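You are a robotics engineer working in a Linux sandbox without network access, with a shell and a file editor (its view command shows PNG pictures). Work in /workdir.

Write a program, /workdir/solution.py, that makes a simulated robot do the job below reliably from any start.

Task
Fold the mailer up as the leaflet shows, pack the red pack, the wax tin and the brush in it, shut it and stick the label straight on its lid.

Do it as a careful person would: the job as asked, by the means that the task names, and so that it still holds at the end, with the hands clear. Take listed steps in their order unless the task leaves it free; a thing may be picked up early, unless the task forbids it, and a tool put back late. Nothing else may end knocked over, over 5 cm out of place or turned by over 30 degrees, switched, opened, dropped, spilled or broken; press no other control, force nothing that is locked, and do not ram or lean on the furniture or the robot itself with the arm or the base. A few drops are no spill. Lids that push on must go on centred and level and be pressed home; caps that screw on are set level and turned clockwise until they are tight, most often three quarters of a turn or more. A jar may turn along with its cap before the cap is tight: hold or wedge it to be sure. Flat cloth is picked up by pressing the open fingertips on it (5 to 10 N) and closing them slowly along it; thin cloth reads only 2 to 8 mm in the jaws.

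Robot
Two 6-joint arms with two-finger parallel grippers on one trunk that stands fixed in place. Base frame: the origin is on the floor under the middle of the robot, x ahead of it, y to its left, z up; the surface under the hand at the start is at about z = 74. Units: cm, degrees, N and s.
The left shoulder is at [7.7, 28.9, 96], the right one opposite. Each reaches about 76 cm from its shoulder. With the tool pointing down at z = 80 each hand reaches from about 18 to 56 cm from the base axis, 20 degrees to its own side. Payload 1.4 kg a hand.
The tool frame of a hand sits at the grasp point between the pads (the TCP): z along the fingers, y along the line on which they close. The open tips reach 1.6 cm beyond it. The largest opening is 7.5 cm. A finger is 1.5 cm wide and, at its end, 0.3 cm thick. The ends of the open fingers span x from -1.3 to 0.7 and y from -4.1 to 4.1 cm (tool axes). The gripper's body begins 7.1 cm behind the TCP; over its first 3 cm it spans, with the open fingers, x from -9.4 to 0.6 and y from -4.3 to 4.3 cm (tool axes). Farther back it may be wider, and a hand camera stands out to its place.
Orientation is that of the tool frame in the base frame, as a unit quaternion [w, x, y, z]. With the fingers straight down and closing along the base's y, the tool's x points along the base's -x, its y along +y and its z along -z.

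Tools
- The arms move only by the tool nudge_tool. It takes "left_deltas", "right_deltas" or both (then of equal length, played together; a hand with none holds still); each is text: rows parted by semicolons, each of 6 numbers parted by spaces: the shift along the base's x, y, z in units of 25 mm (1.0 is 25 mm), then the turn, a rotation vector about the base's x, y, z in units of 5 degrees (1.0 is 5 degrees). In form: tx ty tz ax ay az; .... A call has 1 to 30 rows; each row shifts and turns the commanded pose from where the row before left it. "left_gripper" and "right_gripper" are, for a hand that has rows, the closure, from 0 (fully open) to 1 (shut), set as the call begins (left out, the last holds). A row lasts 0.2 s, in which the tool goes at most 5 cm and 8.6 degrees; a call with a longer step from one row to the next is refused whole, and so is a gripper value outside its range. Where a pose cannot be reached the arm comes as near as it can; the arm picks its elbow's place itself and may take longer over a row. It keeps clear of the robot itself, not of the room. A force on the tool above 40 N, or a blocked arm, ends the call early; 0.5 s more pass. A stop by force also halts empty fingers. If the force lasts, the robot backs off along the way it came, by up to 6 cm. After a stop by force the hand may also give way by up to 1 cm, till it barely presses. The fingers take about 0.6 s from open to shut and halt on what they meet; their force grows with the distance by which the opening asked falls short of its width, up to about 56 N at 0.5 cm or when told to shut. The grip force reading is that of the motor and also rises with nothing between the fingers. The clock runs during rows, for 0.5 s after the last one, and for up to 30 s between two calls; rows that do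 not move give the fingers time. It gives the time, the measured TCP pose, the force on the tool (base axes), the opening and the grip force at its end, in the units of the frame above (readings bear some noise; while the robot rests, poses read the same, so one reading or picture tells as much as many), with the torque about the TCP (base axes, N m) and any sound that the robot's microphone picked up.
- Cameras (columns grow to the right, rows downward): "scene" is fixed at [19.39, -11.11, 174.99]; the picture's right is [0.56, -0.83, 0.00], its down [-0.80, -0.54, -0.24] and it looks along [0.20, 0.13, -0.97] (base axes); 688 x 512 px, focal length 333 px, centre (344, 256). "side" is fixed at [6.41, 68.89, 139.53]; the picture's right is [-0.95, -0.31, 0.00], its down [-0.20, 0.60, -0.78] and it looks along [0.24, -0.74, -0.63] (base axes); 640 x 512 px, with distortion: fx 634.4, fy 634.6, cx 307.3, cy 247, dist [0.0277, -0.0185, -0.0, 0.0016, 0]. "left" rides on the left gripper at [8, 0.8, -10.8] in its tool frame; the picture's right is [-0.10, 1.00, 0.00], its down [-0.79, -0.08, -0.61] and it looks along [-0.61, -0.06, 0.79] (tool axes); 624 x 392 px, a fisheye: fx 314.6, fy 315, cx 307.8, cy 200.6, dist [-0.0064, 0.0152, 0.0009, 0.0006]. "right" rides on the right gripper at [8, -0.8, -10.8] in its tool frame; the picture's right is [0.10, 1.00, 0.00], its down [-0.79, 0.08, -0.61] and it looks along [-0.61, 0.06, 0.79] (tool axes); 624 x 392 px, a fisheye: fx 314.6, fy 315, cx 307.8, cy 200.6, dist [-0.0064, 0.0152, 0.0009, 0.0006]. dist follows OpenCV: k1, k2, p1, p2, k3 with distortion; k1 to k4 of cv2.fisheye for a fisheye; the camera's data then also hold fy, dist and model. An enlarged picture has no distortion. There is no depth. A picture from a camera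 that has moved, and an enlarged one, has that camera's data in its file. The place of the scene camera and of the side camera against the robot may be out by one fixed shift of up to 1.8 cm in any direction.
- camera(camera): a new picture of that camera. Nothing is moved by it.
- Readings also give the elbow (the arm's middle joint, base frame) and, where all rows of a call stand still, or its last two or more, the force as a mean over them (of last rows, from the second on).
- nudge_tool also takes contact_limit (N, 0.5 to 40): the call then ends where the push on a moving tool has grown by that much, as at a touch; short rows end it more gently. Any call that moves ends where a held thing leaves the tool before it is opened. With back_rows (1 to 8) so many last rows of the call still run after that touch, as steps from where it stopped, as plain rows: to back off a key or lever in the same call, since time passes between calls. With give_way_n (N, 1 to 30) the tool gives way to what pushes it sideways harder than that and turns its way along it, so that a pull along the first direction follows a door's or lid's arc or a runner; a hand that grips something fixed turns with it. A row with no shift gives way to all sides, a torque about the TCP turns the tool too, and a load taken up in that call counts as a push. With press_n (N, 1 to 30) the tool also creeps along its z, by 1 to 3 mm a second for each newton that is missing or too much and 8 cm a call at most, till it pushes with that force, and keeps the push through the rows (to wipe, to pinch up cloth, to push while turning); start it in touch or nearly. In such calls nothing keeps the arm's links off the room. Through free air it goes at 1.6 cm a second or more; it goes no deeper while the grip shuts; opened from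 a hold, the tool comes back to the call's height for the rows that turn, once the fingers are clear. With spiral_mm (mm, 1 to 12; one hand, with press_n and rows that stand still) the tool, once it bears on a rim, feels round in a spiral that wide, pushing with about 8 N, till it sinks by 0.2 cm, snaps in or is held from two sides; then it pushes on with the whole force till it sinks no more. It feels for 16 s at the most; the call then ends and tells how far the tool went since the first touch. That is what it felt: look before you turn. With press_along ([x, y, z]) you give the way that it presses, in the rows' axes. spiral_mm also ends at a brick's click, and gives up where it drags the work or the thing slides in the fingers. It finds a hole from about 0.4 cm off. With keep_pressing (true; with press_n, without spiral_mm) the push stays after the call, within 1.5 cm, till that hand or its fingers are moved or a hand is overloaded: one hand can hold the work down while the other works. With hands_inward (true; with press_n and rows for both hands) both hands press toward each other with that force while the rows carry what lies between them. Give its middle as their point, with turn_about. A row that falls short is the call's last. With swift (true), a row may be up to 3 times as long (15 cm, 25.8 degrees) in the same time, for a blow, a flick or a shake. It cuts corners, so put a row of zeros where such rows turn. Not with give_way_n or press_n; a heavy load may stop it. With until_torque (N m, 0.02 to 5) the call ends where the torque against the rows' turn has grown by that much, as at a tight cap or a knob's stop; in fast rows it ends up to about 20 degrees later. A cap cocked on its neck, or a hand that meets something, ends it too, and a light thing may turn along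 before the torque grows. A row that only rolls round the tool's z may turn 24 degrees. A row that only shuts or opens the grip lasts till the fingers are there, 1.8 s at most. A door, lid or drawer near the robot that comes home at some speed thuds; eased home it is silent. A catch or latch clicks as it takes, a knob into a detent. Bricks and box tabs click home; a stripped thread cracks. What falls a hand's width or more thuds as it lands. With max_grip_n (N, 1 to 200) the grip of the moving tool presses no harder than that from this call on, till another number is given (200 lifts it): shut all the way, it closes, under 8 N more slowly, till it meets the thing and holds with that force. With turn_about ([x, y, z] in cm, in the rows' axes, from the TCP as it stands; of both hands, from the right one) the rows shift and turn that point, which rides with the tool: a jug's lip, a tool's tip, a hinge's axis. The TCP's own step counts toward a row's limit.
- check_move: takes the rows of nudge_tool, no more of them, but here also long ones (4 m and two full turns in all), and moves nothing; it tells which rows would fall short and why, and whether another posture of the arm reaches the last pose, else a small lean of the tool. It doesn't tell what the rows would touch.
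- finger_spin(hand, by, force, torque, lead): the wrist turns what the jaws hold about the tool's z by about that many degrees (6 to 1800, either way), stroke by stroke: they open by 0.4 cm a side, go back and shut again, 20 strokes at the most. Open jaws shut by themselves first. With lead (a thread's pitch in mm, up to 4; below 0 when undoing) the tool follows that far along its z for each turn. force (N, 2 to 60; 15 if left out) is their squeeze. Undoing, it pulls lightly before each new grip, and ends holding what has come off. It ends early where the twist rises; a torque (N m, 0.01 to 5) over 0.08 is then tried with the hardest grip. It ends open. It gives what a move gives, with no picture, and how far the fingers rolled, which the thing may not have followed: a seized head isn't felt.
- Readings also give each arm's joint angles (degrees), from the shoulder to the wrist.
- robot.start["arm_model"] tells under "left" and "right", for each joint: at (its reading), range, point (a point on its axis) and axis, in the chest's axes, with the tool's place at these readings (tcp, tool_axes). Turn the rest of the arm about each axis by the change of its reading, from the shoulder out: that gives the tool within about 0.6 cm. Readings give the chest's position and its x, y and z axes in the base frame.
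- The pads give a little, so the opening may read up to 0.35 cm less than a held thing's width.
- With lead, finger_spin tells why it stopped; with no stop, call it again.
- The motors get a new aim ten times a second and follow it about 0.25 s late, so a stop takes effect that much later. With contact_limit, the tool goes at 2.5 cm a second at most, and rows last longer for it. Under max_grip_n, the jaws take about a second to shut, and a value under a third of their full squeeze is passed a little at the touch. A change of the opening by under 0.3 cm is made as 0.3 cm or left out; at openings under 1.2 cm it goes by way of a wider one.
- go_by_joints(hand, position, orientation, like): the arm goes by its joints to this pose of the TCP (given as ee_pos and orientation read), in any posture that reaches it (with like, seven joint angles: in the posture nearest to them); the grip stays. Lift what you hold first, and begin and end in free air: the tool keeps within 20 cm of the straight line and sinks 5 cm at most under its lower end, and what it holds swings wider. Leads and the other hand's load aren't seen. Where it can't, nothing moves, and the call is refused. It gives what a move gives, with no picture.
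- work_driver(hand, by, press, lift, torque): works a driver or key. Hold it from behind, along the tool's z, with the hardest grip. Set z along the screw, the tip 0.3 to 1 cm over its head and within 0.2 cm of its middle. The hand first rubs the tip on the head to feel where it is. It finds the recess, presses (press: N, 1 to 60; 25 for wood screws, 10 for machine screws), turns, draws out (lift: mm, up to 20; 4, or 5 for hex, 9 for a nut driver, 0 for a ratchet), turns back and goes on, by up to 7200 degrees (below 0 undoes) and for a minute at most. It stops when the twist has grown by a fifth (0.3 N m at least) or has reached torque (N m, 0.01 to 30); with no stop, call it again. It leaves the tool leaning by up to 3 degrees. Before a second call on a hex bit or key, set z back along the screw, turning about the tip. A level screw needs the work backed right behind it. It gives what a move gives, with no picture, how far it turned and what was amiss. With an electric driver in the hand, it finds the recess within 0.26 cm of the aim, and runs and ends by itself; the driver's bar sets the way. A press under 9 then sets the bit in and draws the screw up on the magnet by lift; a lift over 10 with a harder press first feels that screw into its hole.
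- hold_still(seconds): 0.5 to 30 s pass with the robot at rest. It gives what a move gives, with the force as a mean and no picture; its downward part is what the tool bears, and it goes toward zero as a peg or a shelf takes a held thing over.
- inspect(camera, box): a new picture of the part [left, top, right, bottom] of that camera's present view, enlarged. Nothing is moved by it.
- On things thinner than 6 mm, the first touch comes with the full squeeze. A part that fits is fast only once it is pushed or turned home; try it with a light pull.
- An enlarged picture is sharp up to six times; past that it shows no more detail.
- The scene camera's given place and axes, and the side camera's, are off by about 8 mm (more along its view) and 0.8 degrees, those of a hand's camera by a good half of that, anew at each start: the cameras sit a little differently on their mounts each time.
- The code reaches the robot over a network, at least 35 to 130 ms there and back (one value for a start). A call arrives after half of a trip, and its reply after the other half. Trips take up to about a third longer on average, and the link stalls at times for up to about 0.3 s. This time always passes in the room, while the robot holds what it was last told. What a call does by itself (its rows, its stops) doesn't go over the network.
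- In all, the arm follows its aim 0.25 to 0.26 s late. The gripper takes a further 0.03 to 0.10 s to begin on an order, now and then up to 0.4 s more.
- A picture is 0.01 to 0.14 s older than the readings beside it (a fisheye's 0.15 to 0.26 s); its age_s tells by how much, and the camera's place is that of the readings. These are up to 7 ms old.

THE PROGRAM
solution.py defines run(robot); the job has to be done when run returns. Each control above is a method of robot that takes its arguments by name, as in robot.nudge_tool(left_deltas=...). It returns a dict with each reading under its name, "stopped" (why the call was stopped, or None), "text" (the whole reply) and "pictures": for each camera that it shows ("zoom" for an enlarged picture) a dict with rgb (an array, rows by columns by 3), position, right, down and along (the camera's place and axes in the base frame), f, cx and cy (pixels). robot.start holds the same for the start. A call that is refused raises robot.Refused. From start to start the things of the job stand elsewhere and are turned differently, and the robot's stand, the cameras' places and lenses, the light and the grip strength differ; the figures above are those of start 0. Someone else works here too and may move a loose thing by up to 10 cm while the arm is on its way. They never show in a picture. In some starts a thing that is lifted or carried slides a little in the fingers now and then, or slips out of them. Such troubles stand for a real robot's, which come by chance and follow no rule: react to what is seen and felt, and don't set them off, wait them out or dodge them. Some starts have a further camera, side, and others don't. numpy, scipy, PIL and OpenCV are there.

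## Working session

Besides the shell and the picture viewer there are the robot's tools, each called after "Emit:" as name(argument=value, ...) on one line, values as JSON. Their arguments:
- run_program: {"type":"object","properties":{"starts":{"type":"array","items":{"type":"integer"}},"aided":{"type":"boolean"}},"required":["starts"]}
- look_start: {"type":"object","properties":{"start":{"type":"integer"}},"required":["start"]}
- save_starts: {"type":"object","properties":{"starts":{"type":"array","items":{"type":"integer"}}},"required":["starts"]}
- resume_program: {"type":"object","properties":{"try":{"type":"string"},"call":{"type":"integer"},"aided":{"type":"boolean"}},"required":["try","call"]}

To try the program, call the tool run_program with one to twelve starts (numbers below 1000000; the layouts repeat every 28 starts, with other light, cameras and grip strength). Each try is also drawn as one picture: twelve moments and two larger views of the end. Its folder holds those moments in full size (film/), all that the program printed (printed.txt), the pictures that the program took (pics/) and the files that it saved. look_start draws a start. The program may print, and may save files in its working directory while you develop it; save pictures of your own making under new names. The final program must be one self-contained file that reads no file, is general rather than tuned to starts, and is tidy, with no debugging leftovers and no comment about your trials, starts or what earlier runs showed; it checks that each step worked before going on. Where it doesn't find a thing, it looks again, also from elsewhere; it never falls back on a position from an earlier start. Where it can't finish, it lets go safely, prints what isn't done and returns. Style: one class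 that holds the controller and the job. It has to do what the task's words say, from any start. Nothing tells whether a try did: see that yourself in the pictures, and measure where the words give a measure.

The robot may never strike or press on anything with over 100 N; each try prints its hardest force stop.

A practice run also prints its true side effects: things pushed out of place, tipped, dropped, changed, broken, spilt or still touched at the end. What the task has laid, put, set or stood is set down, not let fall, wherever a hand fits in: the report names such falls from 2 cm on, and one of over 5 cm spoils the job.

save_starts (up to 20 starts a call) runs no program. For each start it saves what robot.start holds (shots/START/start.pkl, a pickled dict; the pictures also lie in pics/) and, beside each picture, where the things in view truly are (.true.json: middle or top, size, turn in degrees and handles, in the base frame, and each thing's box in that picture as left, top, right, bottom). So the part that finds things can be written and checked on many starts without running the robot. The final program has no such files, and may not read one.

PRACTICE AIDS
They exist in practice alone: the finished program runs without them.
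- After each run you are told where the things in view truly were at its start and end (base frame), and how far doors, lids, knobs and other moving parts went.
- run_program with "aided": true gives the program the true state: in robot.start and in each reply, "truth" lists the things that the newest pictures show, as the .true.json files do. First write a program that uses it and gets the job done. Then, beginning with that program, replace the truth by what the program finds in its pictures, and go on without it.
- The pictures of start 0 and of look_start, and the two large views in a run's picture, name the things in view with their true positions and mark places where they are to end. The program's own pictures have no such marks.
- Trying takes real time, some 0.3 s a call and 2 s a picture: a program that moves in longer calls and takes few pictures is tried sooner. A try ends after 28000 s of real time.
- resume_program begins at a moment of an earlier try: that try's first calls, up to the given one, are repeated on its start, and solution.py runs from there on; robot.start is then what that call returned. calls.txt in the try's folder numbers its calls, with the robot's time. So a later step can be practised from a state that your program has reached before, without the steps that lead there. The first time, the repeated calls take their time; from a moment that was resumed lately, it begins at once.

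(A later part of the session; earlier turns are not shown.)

```bash
cd /workdir; ls; cmp solution.py final_v2.py && echo same; wc solution.py; ls src; cat src/v3.py; ls -d */ | head -30
```

```text
__pycache__
dev
final_v1.py
final_v2.py
pics
runs
shots
solution.py
src
src_w14_backup
src_w15_backup
src_w16_backup
start0
tmp
same
  2099  12992 109011 solution.py
const.py
ctl.py
dry.py
e.py
e1.py
e2.py
e3.py
ed.py
final.sh
finish.py
fold.py
geo.py
harness.py
lg.sh
lib.py
mk.sh
model.py
off.py
p_.py
plan.py
r.sh
see.py
sight.py
t10.py
t11.py
t12.py
t13.py
t14.py
t15.py
t16.py
t17.py
t18.py
t19.py
t2.py
t20.py
t21.py
t22.py
t23.py
t24.py
t25.py
t26.py
t27.py
t28.py
t29.py
t3.py
t30.py
t31.py
t32.py
t33.py
t34.py
t4.py
t5.py
t6.py
t7.py
t8.py
t9.py
tr.sh
v1.py
v2.py
v3.py
import sys,glob
from PIL import Image, ImageDraw
a=sys.argv[1].split('_'); d=glob.glob('/workdir/runs/%03d_start%s'%(int(a[0]),a[1]))[0]
n=int(sys.argv[2]); k=float(sys.argv[3]); fs=[glob.glob(d+'/pics/%03d_*.png'%int(x))[0] for x in sys.argv[4:]]
w,h=int(624*k),int(392*k)
W=Image.new('RGB',(w*n,h*((len(fs)+n-1)//n)))
for i,f in enumerate(fs):
    m=Image.open(f).convert('RGB'); m.thumbnail((w,h)); ImageDraw.Draw(m).text((5,5),f.split('/')[-1],fill=(255,255,0)); W.paste(m,(w*(i%n),h*(i//n)))
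W.save('/workdir/tmp/a.png')
__pycache__/
dev/
pics/
runs/
shots/
src/
src_w14_backup/
src_w15_backup/
src_w16_backup/
start0/
tmp/
```

```bash
cd /workdir/runs; ls | tail -14; ls 155_start234; ls 155_start234/pics | tr '\n' ' '; cat 155_start234/printed.txt; for s in 224 225 226 227 228 229 230 231 232 233 234 235; do echo $s $(wc -l < 155_start$s/calls.txt) $(ls 155_start$s/pics/*.png | wc -l); cat 155_start$s/printed.txt; done
```

```text
153_start220
154_start220
155_start224
155_start225
155_start226
155_start227
155_start228
155_start229
155_start230
155_start231
155_start232
155_start233
155_start234
155_start235
calls.txt
film
film.png
pics
printed.txt
solution.py
000_left.json 000_left.png 000_right.json 000_right.png 000_scene.json 000_scene.png 000_side.json 000_side.png 004_scene.json 004_scene.png 005_left.json 005_left.png 006_right.json 006_right.png 010_left.json 010_left.png 012_left.json 012_left.png 015_left.json 015_left.png 017_left.json 017_left.png 020_left.json 020_left.png 022_left.json 022_left.png 025_left.json 025_left.png 027_left.json 027_left.png 030_left.json 030_left.png 032_left.json 032_left.png 035_left.json 035_left.png 037_left.json 037_left.png 041_right.json 041_right.png 044_right.json 044_right.png 046_right.json 046_right.png 049_right.json 049_right.png 051_right.json 051_right.png 054_right.json 054_right.png 056_right.json 056_right.png 059_right.json 059_right.png 061_right.json 061_right.png 064_right.json 064_right.png 066_right.json 066_right.png 069_right.json 069_right.png 073_left.json 073_left.png 076_left.json 076_left.png 077_zoom.json 077_zoom.png 079_zoom.json 079_zoom.png 082_left.json 082_left.png 084_left.json 084_left.png 087_left.json 087_left.png 089_left.json 089_left.png 091_left.json 091_left.png 095_right.json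 095_right.png 097_right.json 097_right.png 100_right.json 100_right.png 102_right.json 102_right.png 104_right.json 104_right.png 107_scene.json 107_scene.png 109_left.json 109_left.png 113_right.json 113_right.png 115_right.json 115_right.png 129_zoom.json 129_zoom.png 130_left.json 130_left.png 131_right.json 131_right.png 150_zoom.json 150_zoom.png 151_left.json 151_left.png 152_right.json 152_right.png 167_zoom.json 167_zoom.png 168_left.json 168_left.png 169_right.json 169_right.png 187_zoom.json 187_zoom.png 188_left.json 188_left.png 189_right.json 189_right.png 204_zoom.json 204_zoom.png 205_left.json 205_left.png 206_right.json 206_right.png 210_right.json 210_right.png 212_right.json 212_right.png 229_zoom.json 229_zoom.png 230_left.json 230_left.png 231_right.json 231_right.png 235_right.json 235_right.png 237_right.json 237_right.png 250_zoom.json 250_zoom.png 251_left.json 251_left.png 252_right.json 252_right.png 270_zoom.json 270_zoom.png 271_left.json 271_left.png 272_right.json 272_right.png 288_zoom.json 288_zoom.png 289_left.json 289_left.png 290_right.json 290_right.png 306_zoom.json 306_zoom.png 307_left.json 307_left.png 308_right.json 308_right.png 335_zoom.json 335_zoom.png 336_left.json 336_left.png 337_right.json 337_right.png 359_zoom.json 359_zoom.png 360_left.json 360_left.png 361_right.json 361_right.png 380_zoom.json 380_zoom.png 381_left.json 381_left.png 382_right.json 382_right.png 399_zoom.json 399_zoom.png 400_left.json 400_left.png 401_right.json 401_right.png 403_right.json 403_right.png 405_right.json 405_right.png 408_right.json 408_right.png 416_right.json 416_right.png 427_zoom.json 427_zoom.png 428_left.json 428_left.png 429_right.json 429_right.png 436_zoom.json 436_zoom.png 437_left.json 437_left.png 438_right.json 438_right.png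 447_zoom.json 447_zoom.png 448_left.json 448_left.png 449_right.json 449_right.png 459_zoom.json 459_zoom.png 460_left.json 460_left.png 461_right.json 461_right.png 500_zoom.json 500_zoom.png 501_left.json 501_left.png 502_right.json 502_right.png 507_zoom.json 507_zoom.png 508_left.json 508_left.png 509_right.json 509_right.png 511_right.json 511_right.png 513_right.json 513_right.png 521_zoom.json 521_zoom.png 522_left.json 522_left.png 523_right.json 523_right.png 555_zoom.json 555_zoom.png 556_left.json 556_left.png 557_right.json 557_right.png 562_zoom.json 562_zoom.png 563_left.json 563_left.png 564_right.json 564_right.png 566_zoom.json 566_zoom.png 567_left.json 567_left.png 568_right.json 568_right.png 571_right.json 571_right.png 573_right.json 573_right.png 591_zoom.json 591_zoom.png 592_left.json 592_left.png 593_right.json 593_right.png 596_right.json 596_right.png 598_right.json 598_right.png 614_zoom.json 614_zoom.png 615_left.json 615_left.png 616_right.json 616_right.png 618_right.json 618_right.png 620_right.json 620_right.png 622_zoom.json 622_zoom.png 624_right.json 624_right.png 626_right.json 626_right.png 628_right.json 628_right.png 631_right.json 631_right.png 633_right.json 633_right.png 635_right.json 635_right.png 637_scene.json 637_scene.png 639_right.json 639_right.png 641_right.json 641_right.png 649_right.json 649_right.png 650_right.json 650_right.png 652_right.json 652_right.png 654_zoom.json 654_zoom.png 656_right.json 656_right.png 668_right.json 668_right.png 671_right.json 671_right.png 679_right.json 679_right.png 686_right.json 686_right.png 688_right.json 688_right.png 705_zoom.json 705_zoom.png 706_left.json 706_left.png 707_right.json 707_right.png 727_zoom.json 727_zoom.png 728_left.json 728_left.png 729_right.json 729_right.png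 732_zoom.json 732_zoom.png 733_left.json 733_left.png 734_right.json 734_right.png 754_zoom.json 754_zoom.png 755_left.json 755_left.png 756_right.json 756_right.png 760_zoom.json 760_zoom.png 761_left.json 761_left.png 762_right.json 762_right.png 772_zoom.json 772_zoom.png 773_left.json 773_left.png 774_right.json 774_right.png 776_zoom.json 776_zoom.png 777_left.json 777_left.png 778_right.json 778_right.png 792_zoom.json 792_zoom.png 793_left.json 793_left.png 794_right.json 794_right.png 812_zoom.json 812_zoom.png 813_left.json 813_left.png 814_right.json 814_right.png 815_zoom.json 815_zoom.png 816_left.json 816_left.png 817_right.json 817_right.png 819_left.json 819_left.png 833_zoom.json 833_zoom.png 834_left.json 834_left.png 835_right.json 835_right.png 851_left.json 851_left.png 854_zoom.json 854_zoom.png 855_left.json 855_left.png 856_right.json 856_right.png 861_zoom.json 861_zoom.png 878_zoom.json 878_zoom.png 879_left.json 879_left.png 880_right.json 880_right.png 904_zoom.json 904_zoom.png 905_right.json 905_right.png 224 990 255
225 963 235
Stopped: no clear way for the left arm to [36.  7. 85.]. Not done: folding the mailer, packing it, shutting it, labelling it.
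226 1021 247
227 807 198
228 869 212
229 825 204
230 871 211
231 764 189
232 1123 280
233 1037 249
234 846 207
235 904 223
```

```bash
cd /workdir/src; cat fold.py
```

```text
    # Moves on the mailer, all in its own frame

    def insist(self, name, least, step, tries, *loose):
        """Repeat a step till the named fold is over `least` degrees; the `loose` folds are measured anew after each try."""
        for _ in range(tries):
            if self.folds[name] > least:
                return
            try:
                step()
            except Trouble:
                self.withdraw()
            self.retry(partial(self.look, *loose))
        if self.folds[name] <= least:
            raise Trouble("the %s is not folded" % name)

    def retry(self, step, tries=3):
        """Repeat a step that checks itself till it runs through."""
        for left in range(tries)[::-1]:
            try:
                return step()
            except Trouble:
                if not left:
                    raise
                self.withdraw()
                with suppress(Trouble):
                    self.look()

    def let_go(self, arm, width=3.5, back=0.0, up=0.0):
        self.relax(arm)
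        self.jaws(arm, width)
        self.go(arm, pose(up * UP) @ self.aimed(arm) @ pose(-back * UP))

    def withdraw(self):
        for move in (lambda arm: self.let_go(arm, max(3.0, arm.width + 1), 2, 4), self.stand_by):
            for arm in self.arms.values():
                try:
                    move(arm)
                except Trouble:
                    self.take(self.robot.nudge_tool(**{arm.name + "_deltas": ";".join(["0 %.1f 0.6 0 0 0" % (0.2 * arm.side)] * 3)}))
                    arm.command, arm.aim = read_pose(self.reply, arm.name), arm.angles.copy()

    def stand_by(self, arm, farther=0.0):
        """Put a hand beside the mailer, where its camera overlooks it."""
        self.travel(arm, pose((max(self.box[0, 3], 34), self.box[1, 3] + (20 + farther) * arm.side, TABLE + 19), lean(arm, 80, 15)))

    def overlook(self, *names):
        for arm in self.arms.values():
            self.stand_by(arm)
        self.look(*names)

    def slide(self, place):
        """Slide the blank, or the shut mailer, to a place under the fingertips of both hands."""
        flat, angles = [(0.5, 14.5, 0.4)], (60, 22, 8)
        if self.folds["lid"] > 60:
            flat, angles = [(0, 8.5, LID + 0.1)], (20, 18, 8)
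        elif max(self.folds.values()) < 20:
            flat += [(9, 12.5, 0.4), (18, 12, 0.4)]
        points = {name: min((vec(u, arm.side * v, z) for u, v, z in flat), key=lambda point: abs(carry(self.box, point)[0] - 34))
                  for name, arm in self.arms.items()}

        def spots(height=0):
            return {name: self.at(points[name] + height * UP, lean(arm, *angles), (0.3, 0, 1.55)) for name, arm in self.arms.items()}

        for name, goal in spots(2.5 + self.folds["base"] / 9).items():
            self.travel(self.arms[name], goal, 0, max_grip_n=200)
        self.move(spots(), 3, dict.fromkeys(HANDS, -10 * UP))
        start = place_of(self.box)
        place = place + np.clip(place - start, (-1.3, -1.3, 0), (0, 1.3, 0))
        for stage in np.linspace(start, place, int(np.abs(place - start) @ vec(0.2, 0.2, 0.05)) + 2)[1:]:
            self.box = on_table(*stage)
            self.urge(spots(), 8, (1, 1, 0), 2)
        self.urge(spots(), 8, (1, 1, 0), 3)
        self.log('slid', place)
        self.move({name: pose(0.6 * UP) @ self.where(arm) for name, arm in self.arms.items()}, 3, rest=0)
        self.move(spots(9))
        self.look()

    def pin(self, arm, u, v, force, angles=(90, 20), width=0):
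        """Hold the blank down under the fingertips."""
        spot = self.at((u, arm.side * v, 0.5), lean(arm, *angles))
        self.travel(arm, pose(UP * (1.5 + (5.65 - u) * max(0, self.folds["base"]) / 45)) @ spot, width, max_grip_n=200)
        self.go(arm, spot, 3, force)

    def nip(self, arm, name, along, rotation):
        """Lift a flat flap off the table: pinch it between its edge and its hinge, and tip the hand inward."""
        panel = PANELS[name]
        width, inward = panel.length + 1.25, -np.sign(rotation[:, 1] @ panel.out)
        inner, outer = vec(0.5, inward * width / 2, 1.6), vec(0.5, -inward * width / 2, 1.6)

        def spot(distance, z, tilt, tip=inner):
            return self.at(beside(panel, along, distance, z), turn(-panel.axis * tilt) @ rotation, tip)

        def felt(tip):
            point = carry(inverse(self.box) @ self.where(arm), tip)
            return (point - panel.point) @ panel.out, point[2]

        wanted = aim = next(self.nip_places[name])
        self.travel(arm, spot(panel.length + 1, 3, 8, outer), width, max_grip_n=200)
        self.go(arm, spot(panel.length + 1, 0.8, 8, outer), within=0.25)
        self.go(arm, spot(panel.length + 1, -0.2, 8, outer), 3, 5)
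        table = felt(outer)[1]
        for _ in range(4):
            self.go(arm, spot(aim, table + 0.9, -1), 3)
            self.go(arm, spot(aim, table + 0.2, -1), 3, 6)
            landed, card = felt(inner)
            self.log('touch', aim, landed, card - table)
            if abs(landed - wanted) < 0.22:
                break
            aim += 0.8 * (wanted - landed)
        self.go(arm, spot(aim, card - 0.1, np.degrees((card - table) / width)), 3, 20)
        self.log('nip', name, felt(inner)[0])
        self.go(arm, self.aimed(arm), press=20, grip=panel.length - 0.25, max_grip_n=8, rest=5)
        pivot = carry(self.aimed(arm), (0.5, inward * arm.width / 2, 1.6))
        self.go(arm, [about(pivot, self.box[:3, :3] @ panel.axis * tilt) @ self.aimed(arm) for tilt in np.linspace(6, 39, 6)], press=12, rest=0)
        self.jaws(arm, 7.5)
        self.rise(arm, 2)
        self.go(arm, spot(aim, 8, 0))

    def sweep_ear(self, arm):
        """With the blank held down, get a fingertip under a raised back ear and lay it right over."""
        name, other = arm.name + " back ear", self.other(arm)
        panel = PANELS[name]

        def spot(x, z, roll):
            return self.at(beside(panel, (8.5, 0), x, z + 0.3 + roll / 250), lean(arm, 0, 25, roll))

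        rising = [(panel.length - 0.7, 0.5)] + [panel.length * cos_sin(angle) - (0.8, 0.5) for angle in (20, 35, 50, 65, 78)]
        rising = rising[min(3, int(max(0, self.folds[name] - 20) / 15)):]
        laying = [spot(*(3.65 * cos_sin(angle) + (0, 0.5)), 5) for angle in np.linspace(110, 174, 5)]
        self.travel(arm, spot(rising[0][0] + 1.9, 4, 30), 0, max_grip_n=200)
        self.pin(other, 2.5, 8, 16, (50, 26, 8))
        self.go(arm, spot(rising[0][0] + 1.9, rising[0][1] - 0.1, 30), within=0.2)
        self.go(arm, [spot(*point, 30) for point in rising] + [spot(-0.6, 3.65, 18)] + laying, 5)
        self.go(arm, laying[-1], press=2 + 5 * (self.folds[name] > 60), rest=3)
        self.go(arm, laying[::-1] + [spot(2.5, 4, 5), spot(3, 9, 5)])
        self.rise(other, 9)

    def fold_back_ear(self, arm):
        name = arm.name + " back ear"

        def step():
            self.arrange("back ears")
            if self.folds[name] < 6:
                self.stand_by(self.other(arm))
                self.nip(arm, name, (8, 0), lean(arm, 0, 10))
            else:
                self.sweep_ear(arm)

        self.insist(name, 82, step, 8, name)

    def reach_of(self, arm, spot, tilts):
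        """The last of the tilts at which the arm still reaches `spot(tilt)` with some to spare."""
        angles, last = arm.aim, tilts[0]
        for tilt in tilts:
            angles, miss = solve(arm, spot(tilt + 3), angles)
            if miss > 0.1 or angles[2] > max(152, arm.aim[2]) or clearance(arm.side, spot(tilt), 1, CHEST) < 2:
                break
            last = tilt
        return last

    def sweep_front(self, arm):
        """Hook one finger under the raised front wall and stand it up; with the other finger on the base, lay it right over."""
        other, panel = self.other(arm), PANELS["front wall"]

        def spot(x, z, tilt, finger=3.75):
            return self.at(beside(panel, (0, 3 * arm.side), x, z + CARD), turn((0, tilt, 0)) @ lean(arm, 90, 28), (0.5, -arm.side * finger, 1.6))

        rising = [(4.9, 0.05, -25), (3.6, 2, -25), (2.3, 3.2, -20), (0.8, 3.9, -10), (-0.5, 4.2, 0)]
        rising = rising[int(np.clip((self.folds["front wall"] - 15) / 20, 0, 3)):]
        x, z, tilt = rising[0]
        self.travel(arm, spot(7.1, z + 3, -25), 7.5, max_grip_n=200)
        self.pin(other, 2.7, 8, 22, (90, 34), 4.2)
        self.go(arm, [spot(x + 2.2, z + 3, tilt), spot(x + 2.2, z, tilt)], within=0.2)
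        self.go(arm, [spot(*point) for point in rising], 5, (2, 0, 0), rest=0)
        self.urge({arm.name: spot(*rising[-1])}, 7, (1, 1, 0), 3)
        top = self.reach_of(arm, lambda tilt: spot(-7.3, 0, tilt, -3.75), range(22, 35, 3))
        self.urge({arm.name: spot(-7.3, 0.8, top, -3.75)}, 7, (1, 1, 0), 3)
        self.go(arm, spot(-7.3, -0.1, top, -3.75), 3, (3, 0, -24))
        landed = carry(inverse(self.box) @ self.where(arm), (0.5, arm.side * 3.75, 1.6))[0] + 5.65
        self.peek('stood %.1f %d' % (landed, top))
        if landed < 6.4:
            raise Trouble("the front wall did not give way")
        self.go(arm, spot(-landed, -0.1, top, -3), 2, (5, 0, -24), 6, max_grip_n=25)
        self.rise(other, 9)
        for width, tilt, rest in ((5, top - 2, 4), (landed - 3.6, top - 2, 10), (landed - 4.1, top - 5, 24)):
            self.go(arm, spot(-landed, -0.1, tilt, -width / 2), 2, (5, 0, -24), width, rest=rest)
        self.peek('laid')
        self.go(arm, spot(-landed, -0.1, 22, -3.75), 4, 10, 7.5)
        self.go(arm, [spot(0.5, 4, 20), spot(2, 4.5, 0), spot(2, 9, 0)], 6)

    def front_spot(self, arm, z, tilt):
        return self.box @ about(PANELS["front wall"].point, (0, tilt, 0)) @ tip_at((-5.65, arm.side * 5.2, z), lean(arm, 90, 35))

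    def held(self, arm, least, most):
        self.log('held', arm.name, arm.width)
        if not least < arm.width < most:
            raise Trouble("the %s hand does not hold what it should" % arm.name)

    def fold_front_wall(self):
        def step():
            self.prepare_front()
            arm = self.right if self.box[1, 3] > -2 else self.left
            self.stand_by(self.other(arm))
            if self.folds["front wall"] < 8:
                self.nip(arm, "front wall", (0, 6.5 * arm.side), lean(arm, 90, 18))
            else:
                self.sweep_front(arm)

        self.insist("front wall", 73, step, 10, "front wall")
        with suppress(Trouble):
            self.insist("front wall", 80.5, step, 3, "front wall")

    def fold_front_ear(self, arm):
        """While the other hand holds the front wall, wrap its ear around with one finger and pinch the fold."""
        name, other = arm.name + " front ear", self.other(arm)

        def spot(u, v, z=2.6):
            return self.at((u, arm.side * v, z), lean(arm, 90, 40), (-1, arm.side * 2.3, 1.55))

        def step():
            self.prepare_front()
            self.travel(arm, spot(-8.5, 11.8, 10), 4.6, max_grip_n=200)
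            self.travel(other, self.front_spot(other, 9, -6), 4, max_grip_n=200, within=0.25)
            self.go(other, self.front_spot(other, 3.2, -6))
            self.jaws(other, 0, 30)
            self.held(other, 0.1, 0.7)
            self.go(other, self.aimed(other), press=3)
            self.go(arm, spot(-8.5, 11.8), within=0.3)
            self.go(arm, [spot(-5, 11.8), spot(-3.2, 11.2), spot(-2.7, 9.5), spot(-3, 7.8), spot(-3.3, 6.9)], 5)
            self.jaws(arm, 0, 20)
            self.held(arm, 0.38, 1.6)
            self.folds[name] = 95
            self.jaws(arm, 4.6)
            self.go(arm, [spot(-2.9, 9), spot(-2.9, 11.2), spot(-2.9, 11.2, 10)], 8)
            self.go(other, self.front_spot(other, 3.2, 5), 4, (1, 0, -5))
            self.let_go(other, up=8)

        self.insist(name, 45, step, 4, "front wall", name)
        with suppress(Trouble):
            self.insist(name, 76, step, 2, "front wall", name)
        self.folds[name] = 95

    def ear_spot(self, arm, wall, ear, level):
        """The pose of a hand on a back ear at these angles; it points straight down where the wall stands at `level`."""
        name = arm.name + " back ear"
        upright = panel_frame(name, {"back wall": level, name: 90})
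        grasp = inverse(self.box @ upright) @ self.at(carry(upright, (8.4, arm.side * 12.4, 0.15)), lean(arm))
        return self.box @ panel_frame(name, {"back wall": wall, name: ear}) @ grasp

    def take_ear(self, arm, pitch):
        """Take a back ear as a handle, at this pitch or the least that can be reached; gives the `level` of the hold."""
        for level in self.folds["back wall"] - pitch - np.arange(0, 40, 3):
            spot = self.ear_spot(arm, self.folds["back wall"], np.clip(self.folds[arm.name + " back ear"], 80, 94), level)
            angles = self.postures(arm, pose(4 * UP) @ spot, 0.1)
            if angles is not None and angles[2] > 35:
                break
        self.travel(arm, pose(4 * UP) @ spot, 4, max_grip_n=200, within=0.25)
        self.go(arm, spot, 6)
        self.jaws(arm, 0)
        self.log('level', level)
        self.held(arm, 0.1, 0.7)
        return level

    def turn_back(self, arm, angle, level, press=4):
        self.go(arm, [self.ear_spot(arm, stage, 88, level) for stage in np.linspace(self.folds["back wall"], angle, 8)[1:]], 4, press)
        self.folds["back wall"] = angle - 3

    def crease_back(self, arm):
        """While the other hand pins the blank, turn the back wall up by its ear as far as this arm can, and ease it back."""
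        level = self.take_ear(arm, -26)
        top = self.reach_of(arm, lambda angle: self.ear_spot(arm, angle, 88, level), np.linspace(level + 10, min(92, level + 49), 16))
        self.turn_back(arm, top, level)
        self.peek('top')
        self.turn_back(arm, 0.6 * top, level)
        self.let_go(arm, 3.5, 2, 4)
        self.stand_by(arm)
        self.look()

    def wall_spot(self, arm, u, z, pitch):
        return self.at((u, arm.side * 9.4, z), lean(arm, 0, pitch))

    def stand_back(self, arm, angle):
        """Stand the back wall up hand over hand, and end with this hand holding it at an angle."""
        other = self.other(arm)
        self.stand_by(other)
        self.pin(arm, -2.5, 14.5, 8)
        self.look()
        level = self.take_ear(other, -14)
        self.turn_back(other, min(level + 48, 64), level)
        self.rise(arm, 9)
        self.look()
        level = self.take_ear(arm, self.folds["back wall"] - 50)
        self.let_go(other, 3.5, 5, 2)
        self.turn_back(arm, angle, level)
        self.look()
        self.log('miss', angle, 0)
        self.folds["back wall"] = 87

    def square_up(self, arm):
        """Bring the back wall just short of upright, and end with this hand holding it by its ear, the fingertips on the base."""
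        other, spot, angle = self.other(arm), partial(self.wall_spot, arm, pitch=42), 88
        for slack in (2.4, 3, 4.5):
            self.stand_back(other, angle)
            self.travel(arm, spot(1, 9), 3.5, max_grip_n=200, within=0.25)
            self.go(arm, spot(2.4, 1.1), 6, within=0.2)
            self.go(arm, spot(2.4, 0.7), 3, 8, 1.5)
            self.jaws(arm, 0)
            self.held(arm, 0.1, 0.7)
            self.let_go(other, 3.5, 5, 2)
            self.stand_by(other)
            self.look("front wall")
            miss = 86 - self.folds["back wall"]
            if abs(miss) < slack:
                return
            self.log('redo', miss)
            angle += np.clip(0.6 * miss, -2.5, 2.5)
            self.withdraw()
            self.look()
        raise Trouble("the back wall is not upright")

    def side_spot(self, arm, v, z, roll, pitch=32, u=-1.3, width=0.0):
        return self.at((u, arm.side * v, z), lean(arm, 0, pitch, roll), (0.3, arm.side * width / 2, 1.55))

    def curl_side(self, arm, deep):
        """The other hand tilts the mailer by its far side; this one scoops the flat side up and curls it over the ears.

        A `deep` scoop lifts the outer wall itself, in case that has caught under an ear."""
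        other, spot = self.other(arm), partial(self.side_spot, arm)
        hold = self.aimed(other)
        self.travel(arm, spot(24.5, 4, 42, 10), 0, max_grip_n=200)
        self.go(arm, spot(24.5, 1.2, 42, 10), within=0.25)
        self.go(other, self.box @ about(vec(0, other.side * 10, 0), (9 * arm.side, 0, 0)) @ inverse(self.box) @ hold, 3)
        self.go(arm, [spot(20.5, 1.4, 42, 10), spot(*(18, 1.6) if deep else (20.3, 3.5), 42, 10)], 5)
        self.go(other, hold, press=8)
        rising = [spot(18, 7.3, 42, 12), spot(14.5, 9.9, 38, 25), spot(10, 11.6, 35)]
        if deep:
            rising = [spot(15, 1.7, 42, 10), spot(14.2, 3.2, 42, 12), spot(12.6, 4.8, 42, 16), spot(11, 8, 38, 25), spot(9, 10.5, 32)]
        self.go(arm, rising + [spot(7, 10.8, 25), spot(5, 8.5, 18)], 5)
        self.go(arm, [spot(v, z, 18) for v, z in ((4.4, 6.6), (4.4, 5.3), (4.9, 4.2), (5.6, 3.3))], 4, 2)
        self.peek('curled')
        self.go(arm, [spot(4.9, 4.5, 18), spot(5, 8, 18), spot(9, 10.5, 25), spot(17, 10.5, 30, 20), spot(21, 9, 35, 16)], 6)

    def jaw_spot(self, arm, v, z, roll, width=1.0):
        return self.side_spot(arm, v, z, roll, 16 if v > 15 else 24, -1.2 - width / 4, width)

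    def clamp_side(self, arm):
        """Stand a curled side up with one finger, and bring its inner wall down with the other."""
        jaw = partial(self.jaw_spot, arm, width=5)
        self.travel(arm, jaw(21, 7, 35), 5, max_grip_n=200)
        self.go(arm, jaw(17, 4, 35), within=0.25)
        self.go(arm, [jaw(13.5, 4.2, 35), jaw(11.2, 5, 30), jaw(9.9, 4.6, 20)], 5)
        for width, z in ((4.7, 4.2), (3.9, 3.3), (2.9, 2.7), (2, 2.2)):
            self.urge({arm.name: jaw(10, z, 0, width=width)}, 8, rounds=3, grip={arm.name: width}, max_grip_n=14)

    def seat_tabs(self, arm):
        """Squeeze the foot of the inner wall over the slots, and draw it down till its tabs click."""
        for force in (28, 36, 45):
            self.go(arm, self.jaw_spot(arm, 10, 1.7, 10), 3, grip=1.8, max_grip_n=force)
            self.jaws(arm, 0, force)
            self.held(arm, 0.6, 3)
            self.go(arm, self.jaw_spot(arm, 10, 1.7, -6), 3, grip=0, rest=4)
            self.log('squeezed', arm.width)
            self.jaws(arm, 0, force / 2 if arm.width < 1.3 else force)
            self.go(arm, self.jaw_spot(arm, 10, 0.7, -1), 3, 0.55 * force, rest=4)
            if self.clicked:
                break
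            self.peek('no click')
            self.relax(arm)
            self.jaws(arm, arm.width + 0.7)

    def fold_side(self, arm):
        """While the other hand holds the far side, roll this side over its ears till its tabs are home."""
        parts, self.clicked = [arm.name + part for part in (" outer wall", " wall top", " inner wall")], False
        standing = 0
        for attempt in range(4):
            with suppress(Trouble):
                if self.folds[parts[0]] < 40:
                    self.curl_side(arm, deep=attempt > 0)
                    self.folds.update(zip(parts, (50, 50, 15)))
                if self.folds[parts[0]] < 80:
                    self.clamp_side(arm)
                else:
                    self.straddle(arm)
                self.folds.update(zip(parts, (90, 81, 99)))
                self.seat_tabs(arm)
            self.let_go(arm, 4, up=8)
            self.stand_by(arm)
            if self.clicked:
                self.look(parts[0])
            if not self.clicked or self.folds[parts[0]] < 80:
                self.look(*parts, guesses=((52, 35, 71), (52, 36, 36), (90, 81, 99), (10, 5, 5)))
            for force in (16, 28):
                if self.folds[parts[0]] > 80 and not self.clicked:
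                    self.press_ridge(arm, force)
            standing += self.folds[parts[0]] > 84
            if self.folds[parts[0]] > 80 and (self.clicked or standing > 2):
                self.folds.update(zip(parts, (90, 81, 99)))
                self.let_go(self.other(arm), 3.5, 3, 5)
                self.stand_by(self.other(arm))
                return self.look()
        raise Trouble("the %s side is not locked" % arm.name)

    def straddle(self, arm):
        self.travel(arm, self.wall_spot(arm, -2, 9, 30), 4, max_grip_n=200, within=0.25)
        self.go(arm, self.wall_spot(arm, -0.7, 2.6, 30), 6)

    def press_ridge(self, arm, force):
        self.travel(arm, self.at((-1.4, arm.side * 9.3, 9), lean(arm, 90, 8)), 2.5, max_grip_n=200)
        self.go(arm, pose(-1.5 * UP) @ self.aimed(arm), within=0.2)
        self.go(arm, pose(-0.8 * UP) @ self.aimed(arm), 3, force)
        self.rise(arm, 4)
        self.stand_by(arm)

    def take_side(self, stage):
        """Take the finished right side, draw the mailer to its place for a stage and hold it down there."""
        arm, place = self.right, self.make_room(stage)
        self.stand_by(self.left, max(0, place[1] - self.box[1, 3]))
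        self.straddle(arm)
        self.jaws(arm, 0)
        self.held(arm, 0.5, 1.5)
        grasp, stages = inverse(self.box) @ self.aimed(arm), np.linspace(place_of(self.box), place, 5)
        self.box = on_table(*place)
        self.go(arm, [on_table(*stage) @ grasp for stage in stages], 5, 1)
        self.go(arm, self.aimed(arm), press=8)
        self.look()

    def prepare_front(self):
        """Bring the front wall into reach; if the leaflet leaves no room for that, crease the back wall so that the lid stands up."""
        for _ in range(3):
            wall, cramped = self.folds["back wall"], self.choose_place("front")[0] > 4
            if self.folds["base"] < 8 and (wall > 31 or wall < 5 and not cramped):
                break
            self.arrange("back wall")
            arm = self.right if self.box[1, 3] > 0 else self.left
            self.stand_by(arm)
            self.pin(self.other(arm), 0, 14.5, 6, (80, 20))
            self.look()
            self.crease_back(arm)
            self.rise(self.other(arm), 9)
        self.arrange("front")

    def arrange(self, stage):
        for _ in range(3):
            place = self.make_room(stage)
            if np.allclose(place, place_of(self.box)):
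                break
            self.slide(place)

    def fold_right_side(self):
        if self.folds["right outer wall"] < 20:
            self.arrange("right side")
        self.square_up(self.left)
        self.fold_side(self.right)

    def fold_left_side(self):
        self.take_side("left side")
        self.fold_side(self.left)

    def fold_up(self):
        for arm in self.arms.values():
            self.fold_back_ear(arm)
        self.fold_front_wall()
        for arm in self.arms.values():
            self.fold_front_ear(arm)
        self.retry(self.fold_right_side, 4)
        self.retry(self.fold_left_side)
```

```bash
cd /workdir/src; python3 v3.py 155_234 3 0.8 654 668 679 686 688 705 727 732 904
```

```text
(no output)
```

View /workdir/tmp/a.png

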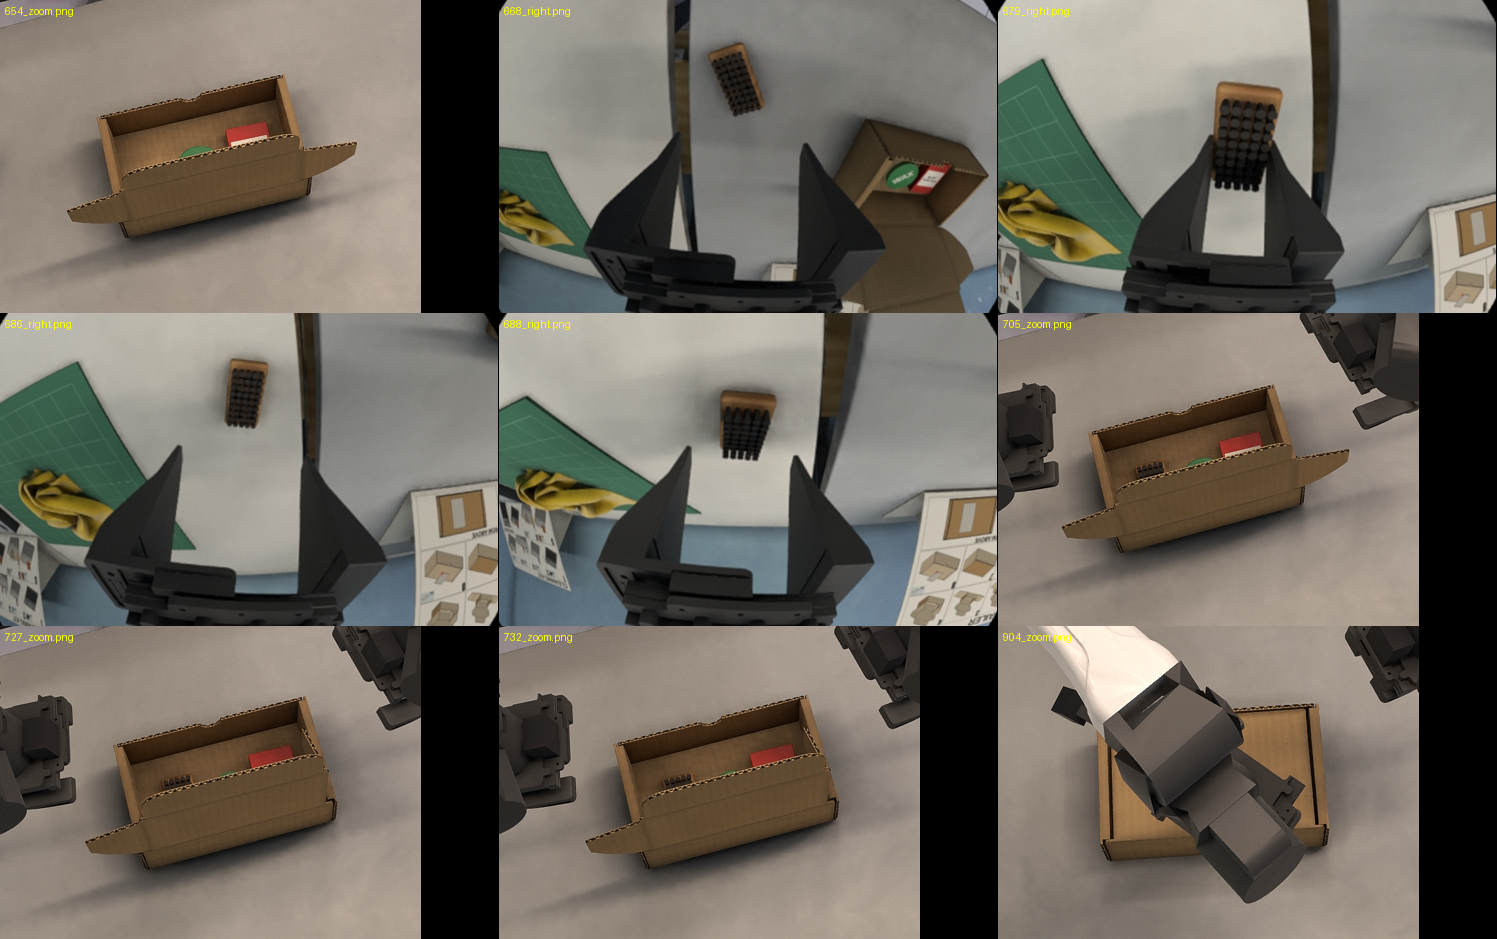

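```bash
cd /workdir/src; cat ctl.py
```

```text
class Trouble(Exception):
    """A step did not work out."""


class MailerJob:
    """Drives both arms; folds, packs, shuts and labels the mailer."""

    def __init__(self, robot):
        self.robot = robot
        self.reply = robot.start
        self.arms = {name: make_arm(robot.start, name) for name in HANDS}
        self.left, self.right = self.arms.values()
        for arm in self.arms.values():
            arm.command = read_pose(robot.start, arm.name)
            arm.trim = np.zeros(6)
            arm.push = np.zeros(3)
            arm.mount = inverse(arm.command) @ camera_pose(robot.start["pictures"][arm.name])
            arm.tips = None
            arm.adrift = False
        self.scene_error = np.eye(4)
        self.cameras = HANDS
        self.casts = {name: colour_cast(robot.start["pictures"][name]) for name in ("scene", *HANDS)}
        self.box = on_table(33, 0)
        self.folds = dict.fromkeys(PANELS, 0.0)
        self.things = {}
        self.bare = None
        self.clicked = False
        self.nip_places = {name: cycle((-0.75, -1.0, -0.5)) for name in PANELS}
        self.scan_shifts = cycle(((0, 0, 0), (0, 0, 0), (0, 5, -4), (4, -4, -2), (-4, 0, -5)))
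        self.take(robot.start)

    # Motion

    def take(self, reply):
        self.reply = reply
        self.clicked |= "click" in reply.get("text", "")
        for arm in self.arms.values():
            angles = np.array(reply[arm.name + "_joint angles"])[JOINTS]
            tool, places, axes = chain(arm, angles)
            slope = np.c_[np.radians(np.cross(axes, tool[:3, 3] - places)), axes].T
            miss = difference(read_pose(reply, arm.name), tool)
            arm.angles = angles + np.clip(np.linalg.lstsq(slope, miss, rcond=1e-3)[0], -0.06, 0.06)
            arm.width = reply[arm.name + "_gripper_width"]
        return reply

    def where(self, arm):
        return true_pose(arm, arm.angles, arm.way)

    def aimed(self, arm):
        return true_pose(arm, arm.aim, 0.0)

    def order(self, arm, aim, push):
        """The pose to command so that the arm comes to rest at `aim` and pushes with `push`."""
        tool, places, axes = chain(arm, aim)
        friction = FRICTION * vec(1, 0.3 + 0.07 * weight_torques(arm, aim)[1], 1, 1, 1, 1)
        lead = DROOP + arm.trim + arm.way * (friction + PLAY)
        angles = aim + lead + np.cross(axes, tool[:3, 3] - places) @ push / 100 / GAIN
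        return chain(arm, np.clip(angles, arm.limits[:, 0] - 0.5, arm.limits[:, 1] + 0.5))[0]

    def send(self, orders, rest=2, **options):
        """Play lists of commanded poses, one list for each hand named."""
        arms = [self.arms[name] for name in orders]
        ahead = list(zip(*(poses + poses[-1:] * rest for poses in orders.values())))
        while ahead:
            rows, done, last = [], [], [arm.command for arm in arms]
            for index, poses in enumerate(ahead):
                steps = np.array([difference(*pair) for pair in zip(poses, last)])
                parts = int(max(1, np.ceil(np.linalg.norm(steps.reshape(-1, 2, 3), axis=2) / vec(4.9, 8.4)).max()))
                if len(rows) + parts > 30:
                    break
                rows, done, last = rows + [steps / parts / np.repeat([2.5, 5], 3)] * parts, done + [index] * parts, poses
            text = {arm.name + "_deltas": ";".join(" ".join("%.5f" % x for x in row[i]) for row in rows) for i, arm in enumerate(arms)}
            try:
                reply = self.take(self.robot.nudge_tool(**text, **options))
            except self.robot.Refused as refusal:
                reply = {**self.reply, "stopped": str(refusal)}
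            short = [key + " " + str(reply[key]) for key in reply if "out of reach" in key]
            if short: self.log('SHORT', short[0][-90:])
            for arm in arms:
                arm.adrift |= bool(short)
            short = [text for text in short for cm, degrees in re.findall(r"by ([\d.]+) cm and ([\d.]+) deg", text)
                     if float(cm) > 1 or float(degrees) > 12]
            for arm, commanded in zip(arms, last):
                arm.command = read_pose(reply, arm.name) if reply["stopped"] or short else commanded
            if "left the tool" in (reply["stopped"] or ""):
                row = re.search(r"row (\d+)", reply["stopped"])
                ahead = ahead[done[int(row[1]) - 1 if row else -1]:]
            elif reply["stopped"] or short:
                for arm in arms:
                    arm.aim, arm.push, arm.trim, arm.adrift = arm.angles.copy(), np.zeros(3), np.zeros(6), True
                raise Trouble(reply["stopped"] or short[0])
            else:
                ahead = ahead[done[-1] + 1:]

    def move(self, paths, speed=8.0, push=None, grip=None, within=None, **options):
        """Lead the real tools through lists of poses, all hands in step."""
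        paths = {name: [self.aimed(self.arms[name])] + (list(p) if isinstance(p, list) else [p]) for name, p in paths.items()}
        tracks = {name: [] for name in paths}
        stages = max(map(len, paths.values())) - 1
        ramp = max(np.linalg.norm((push or {}).get(name, 0) - self.arms[name].push) for name in paths) / 2.0
        for k in range(stages):
            legs = {name: (p[min(k, len(p) - 1)], p[min(k + 1, len(p) - 1)]) for name, p in paths.items()}
            gaps = {name: difference(b, a) for name, (a, b) in legs.items()}
            rows = [max(np.linalg.norm(gap[:3]) / (0.2 * speed), np.linalg.norm(gap[3:]) / min(7.5, 1.2 * speed)) for gap in gaps.values()]
            count = int(max(1, ramp / stages, *np.ceil(rows)))
            for name in paths:
                tracks[name] += [shifted(legs[name][0], gaps[name] * (i + 1) / count) for i in range(count)]
        aims = {}
        for name, track in tracks.items():
            aims[name] = [self.arms[name].aim]
            for goal in track:
                aim, miss = solve(self.arms[name], goal, aims[name][-1])
                if miss > 0.5:
                    raise Trouble("the %s arm cannot reach %s %s" % (name, goal[:3, 3].round(), aim.round()))
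                aims[name].append(aim)
        self.play(aims, push, grip, within, **options)

    def play(self, aims, push=None, grip=None, within=None, **options):
        """Lead the arms through lists of joint angles."""
        orders = {}
        for name in aims:
            arm = self.arms[name]
            pushes = np.linspace(arm.push, (push or {}).get(name, np.zeros(3)), len(aims[name]))
            orders[name] = []
            for aim, arm.push in zip(aims[name][1:], pushes[1:]):
                way = np.clip(arm.way + (aim - arm.aim) / 0.1, -1, 1)
                arm.trim *= np.exp(-np.abs(aim - arm.aim) / 8 - np.abs(way - arm.way))
                arm.aim, arm.way = aim, way
                orders[name].append(self.order(arm, aim, arm.push))
            arm.adrift |= arm.push.any()
        options.update({name + "_gripper": float(np.clip(1 - width / 7.5, 0, 1)) for name, width in (grip or {}).items()})
        self.send(orders, **options)
        if within:
            self.settle(list(aims), within)

    def settle(self, names, within):
        """In free air, correct the commands till the tools rest where they should."""
        for _ in range(3):
            orders = {}
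            for name in names:
                arm = self.arms[name]
                if np.linalg.norm(difference(self.aimed(arm), self.where(arm))[:3]) > within:
                    miss = arm.aim + PLAY * arm.way - arm.angles
                    off = np.abs(miss) > vec(0.15, 0.2, 0.2, 0.35, 0.4, 0.8)
                    same = miss * arm.way > 0
                    arm.trim = np.where(off, np.where(same, arm.trim + 0.8 * miss, -0.1 * np.sign(miss)), arm.trim)
                    arm.way = np.where(off, np.sign(miss), arm.way)
                    orders[name] = [self.order(arm, arm.aim, arm.push)]
            if not orders:
                break
            self.send(orders)

    def urge(self, goals, most=16, axes=(0, 0, 1), rounds=6, **options):
        """Bring hands to poses against a resistance along the given axes, pushing harder where they fall short."""
        push = {name: self.arms[name].push for name in goals}
        for _ in range(rounds):
            self.move(goals, 4, push, **options)
            misses = {name: (goal - self.where(self.arms[name]))[:3, 3] * axes for name, goal in goals.items()}
            push = {name: np.clip(push[name] + np.clip(2.6 * miss, -3, 3), -most, (most, most, 0)) for name, miss in misses.items()}
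            if all(np.linalg.norm(push[name] - self.arms[name].push) < 0.9 for name in goals):
                break

    def postures(self, arm, goal, slack=0.4):
        """Joint angles that reach the goal, or None."""
        wrist = carry(goal, (-4.4, 0, -16.6)) - arm.points[0]
        seed = vec(np.degrees(np.arctan2(wrist[1], wrist[0])), 25, 100, 45, 90, 0)
        halfway = shifted(goal, difference(true_pose(arm, seed, 0.0), goal) / 2)
        angles, miss = solve(arm, goal, solve(arm, halfway, seed)[0])
        return angles if miss < slack else None

    def route(self, arm, goal, width, extra):
        """Joint angles along a way to the goal that keeps clear of everything known."""
        end = self.postures(arm, goal)
        if end is None:
            raise Trouble("the %s arm cannot reach %s" % (arm.name, goal[:3, 3].round()))
        obstacles = self.obstacles(arm)
        wide = max(arm.width, width or 0)
        nodes = [arm.aim, end]
        ends = [(self.aimed(arm), room(arm, arm.aim, wide, obstacles)), (goal, room(arm, end, wide, obstacles))]

        def marks(angles):
            return carry(chain(arm, angles)[0], [(0, 0, 0), (10, 0, -12), (-9, 0, -8)])

        def free(a, b):
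            count = int(max(np.abs(b - a) @ vec(0.7, 0.5, 0.5, 0.4, 0.3, 0.2) / 2.0, 2))
            for share in np.random.default_rng(0).permutation(np.arange(1, count + 1) / count):
                angles = a + (b - a) * share
                due = min(gap - 0.25 + 0.15 * np.linalg.norm(marks(angles) - marks(node), axis=1).min() for node, (_, gap) in zip(nodes, ends))
                if room(arm, angles, wide, obstacles) < min(2.0 + extra, due):
                    return False
            return True

        known, rng = {}, np.random.default_rng(1)
        for attempt in range(6):
            for node, (frame, _) in zip(nodes[:2], ends):
                steps = [np.r_[UP * rise - back * frame[:3, 2], 0, 0, 0] for rise, back in ((6, 0), (14, 0), (24, 0), (0, 7), (8, 8))]
                if attempt > 1:
                    steps = rng.normal((-2, 6 * arm.side, 12, 0, -10, 0), (7, 10, 8, 15, 15, 25), (8, 6))
                nodes += [solve(arm, shifted(frame, step), node)[0] for step in steps if attempt]
            flat = np.array([marks(node).ravel() for node in nodes])
            cost = cdist(flat, flat) + 0.1 * cdist(nodes, nodes) + 5
            while True:
                for (i, j), passable in known.items():
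                    cost[i, j] = cost[j, i] = cost[i, j] * passable
                before = dijkstra(cost, indices=1, return_predecessors=True)[1]
                if before[0] < 0:
                    break
                route = [0]
                while route[-1] != 1:
                    route.append(before[route[-1]])
                legs = list(zip(route, route[1:]))
                if all(known[leg] if leg in known else known.setdefault(leg, free(nodes[leg[0]], nodes[leg[1]])) for leg in legs):
                    aims = [arm.aim]
                    for i, j in legs:
                        count = int(max(np.linalg.norm(marks(nodes[i]) - marks(nodes[j]), axis=1).max() / 2.6, np.abs(nodes[i] - nodes[j]).max() / 7)) + 1
                        aims += [*np.linspace(nodes[i], nodes[j], count + 1)[1:], nodes[j]]
                    return aims
        raise Trouble("no clear way for the %s arm to %s" % (arm.name, goal[:3, 3].round()))

    def anchor(self, arm):
        """Name the commanded pose outright, as it is in doubt after a push or a move that fell short."""
        command = self.order(arm, arm.aim, np.zeros(3))
        x, y, z, w = Rotation.from_matrix(command[:3, :3]).as_quat().tolist()
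        with suppress(self.robot.Refused):
            self.take(self.robot.go_by_joints(hand=arm.name, position=command[:3, 3].tolist(), orientation=[w, x, y, z],
                                              like=list(self.reply[arm.name + "_joint angles"])))
            arm.command, arm.push, arm.adrift = command, np.zeros(3), False

    def relax(self, arm):
        """End a push, and leave the hand where it is."""
        arm.aim, arm.push, arm.adrift = arm.angles - PLAY * arm.way, np.zeros(3), True
        self.anchor(arm)
        if arm.adrift:
            self.go(arm, self.aimed(arm), rest=0)

    def travel(self, arm, goal, grip=None, extra=0.0, **options):
        for attempt in range(3):
            if arm.adrift or np.linalg.norm((self.where(arm) - self.aimed(arm))[:3, 3]) > 1.3:
                self.anchor(arm)
            aims = self.route(arm, goal, grip, extra + attempt)
            try:
                return self.play({arm.name: aims}, grip=None if grip is None else {arm.name: grip}, **options)
            except Trouble:
                if attempt == 2:
                    raise

    def obstacles(self, arm, but=None):
        other = self.other(arm)
        found = [balls(block((15.5, 13, 10, 7, 4), np.arange(-42, 42, 2), (80.2, 82.7, 85.2)), 2),
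                 balls(block(6, (-30, 30), (88, 92, 96)), 7.5), arm_balls(other, other.angles), hand_balls(self.where(other))]
        if "label feeder" not in self.things:
            found.append(balls(block(np.arange(20, 60, 4), np.arange(-40, 56, 4), TABLE + 3), 4.7))
        else:
            found.append(balls(carry(self.things["label feeder"], LABEL_END)))
        found.append(balls(self.mailer_points(self.box), CARD / 2))
        return np.vstack(found + [balls(carry(frame, solid_points(name)), 0.3) for name, frame in self.things.items() if name != but])

    def other(self, arm):
        return self.left if arm is self.right else self.right

    def at(self, point, rotation, tip=TIP):
        return self.box @ tip_at(point, rotation, tip)

    def go(self, arm, path, speed=12, press=None, grip=None, **options):
        """Move one hand; `press` is a downward force, or a force in the mailer's frame."""
        push = None if press is None else {arm.name: -UP * press if np.isscalar(press) else self.box[:3, :3] @ press}
        self.move({arm.name: path}, speed, push, None if grip is None else {arm.name: grip}, **options)

    def jaws(self, arm, width, force=200):
        """Set the opening; under a force limit the fingers are slow, so wait till they stand."""
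        for rest in (4, 5, 4, 4):
            before = arm.width
            self.move({arm.name: self.aimed(arm)}, push={arm.name: arm.push}, grip={arm.name: width}, max_grip_n=force, rest=rest)
            if force == 200 or arm.width < width + 0.35 or before - arm.width < 0.9:
                break

    def rise(self, arm, height):
        if arm.push.any():
            self.go(arm, pose(0.7 * UP) @ self.where(arm), speed=3, rest=0)
        self.go(arm, pose(height * UP) @ self.aimed(arm))

    def park(self, arm):
        self.travel(arm, pose((32, 40 * arm.side, 97), lean(arm, 50, 5)), 7.5, max_grip_n=200)
```

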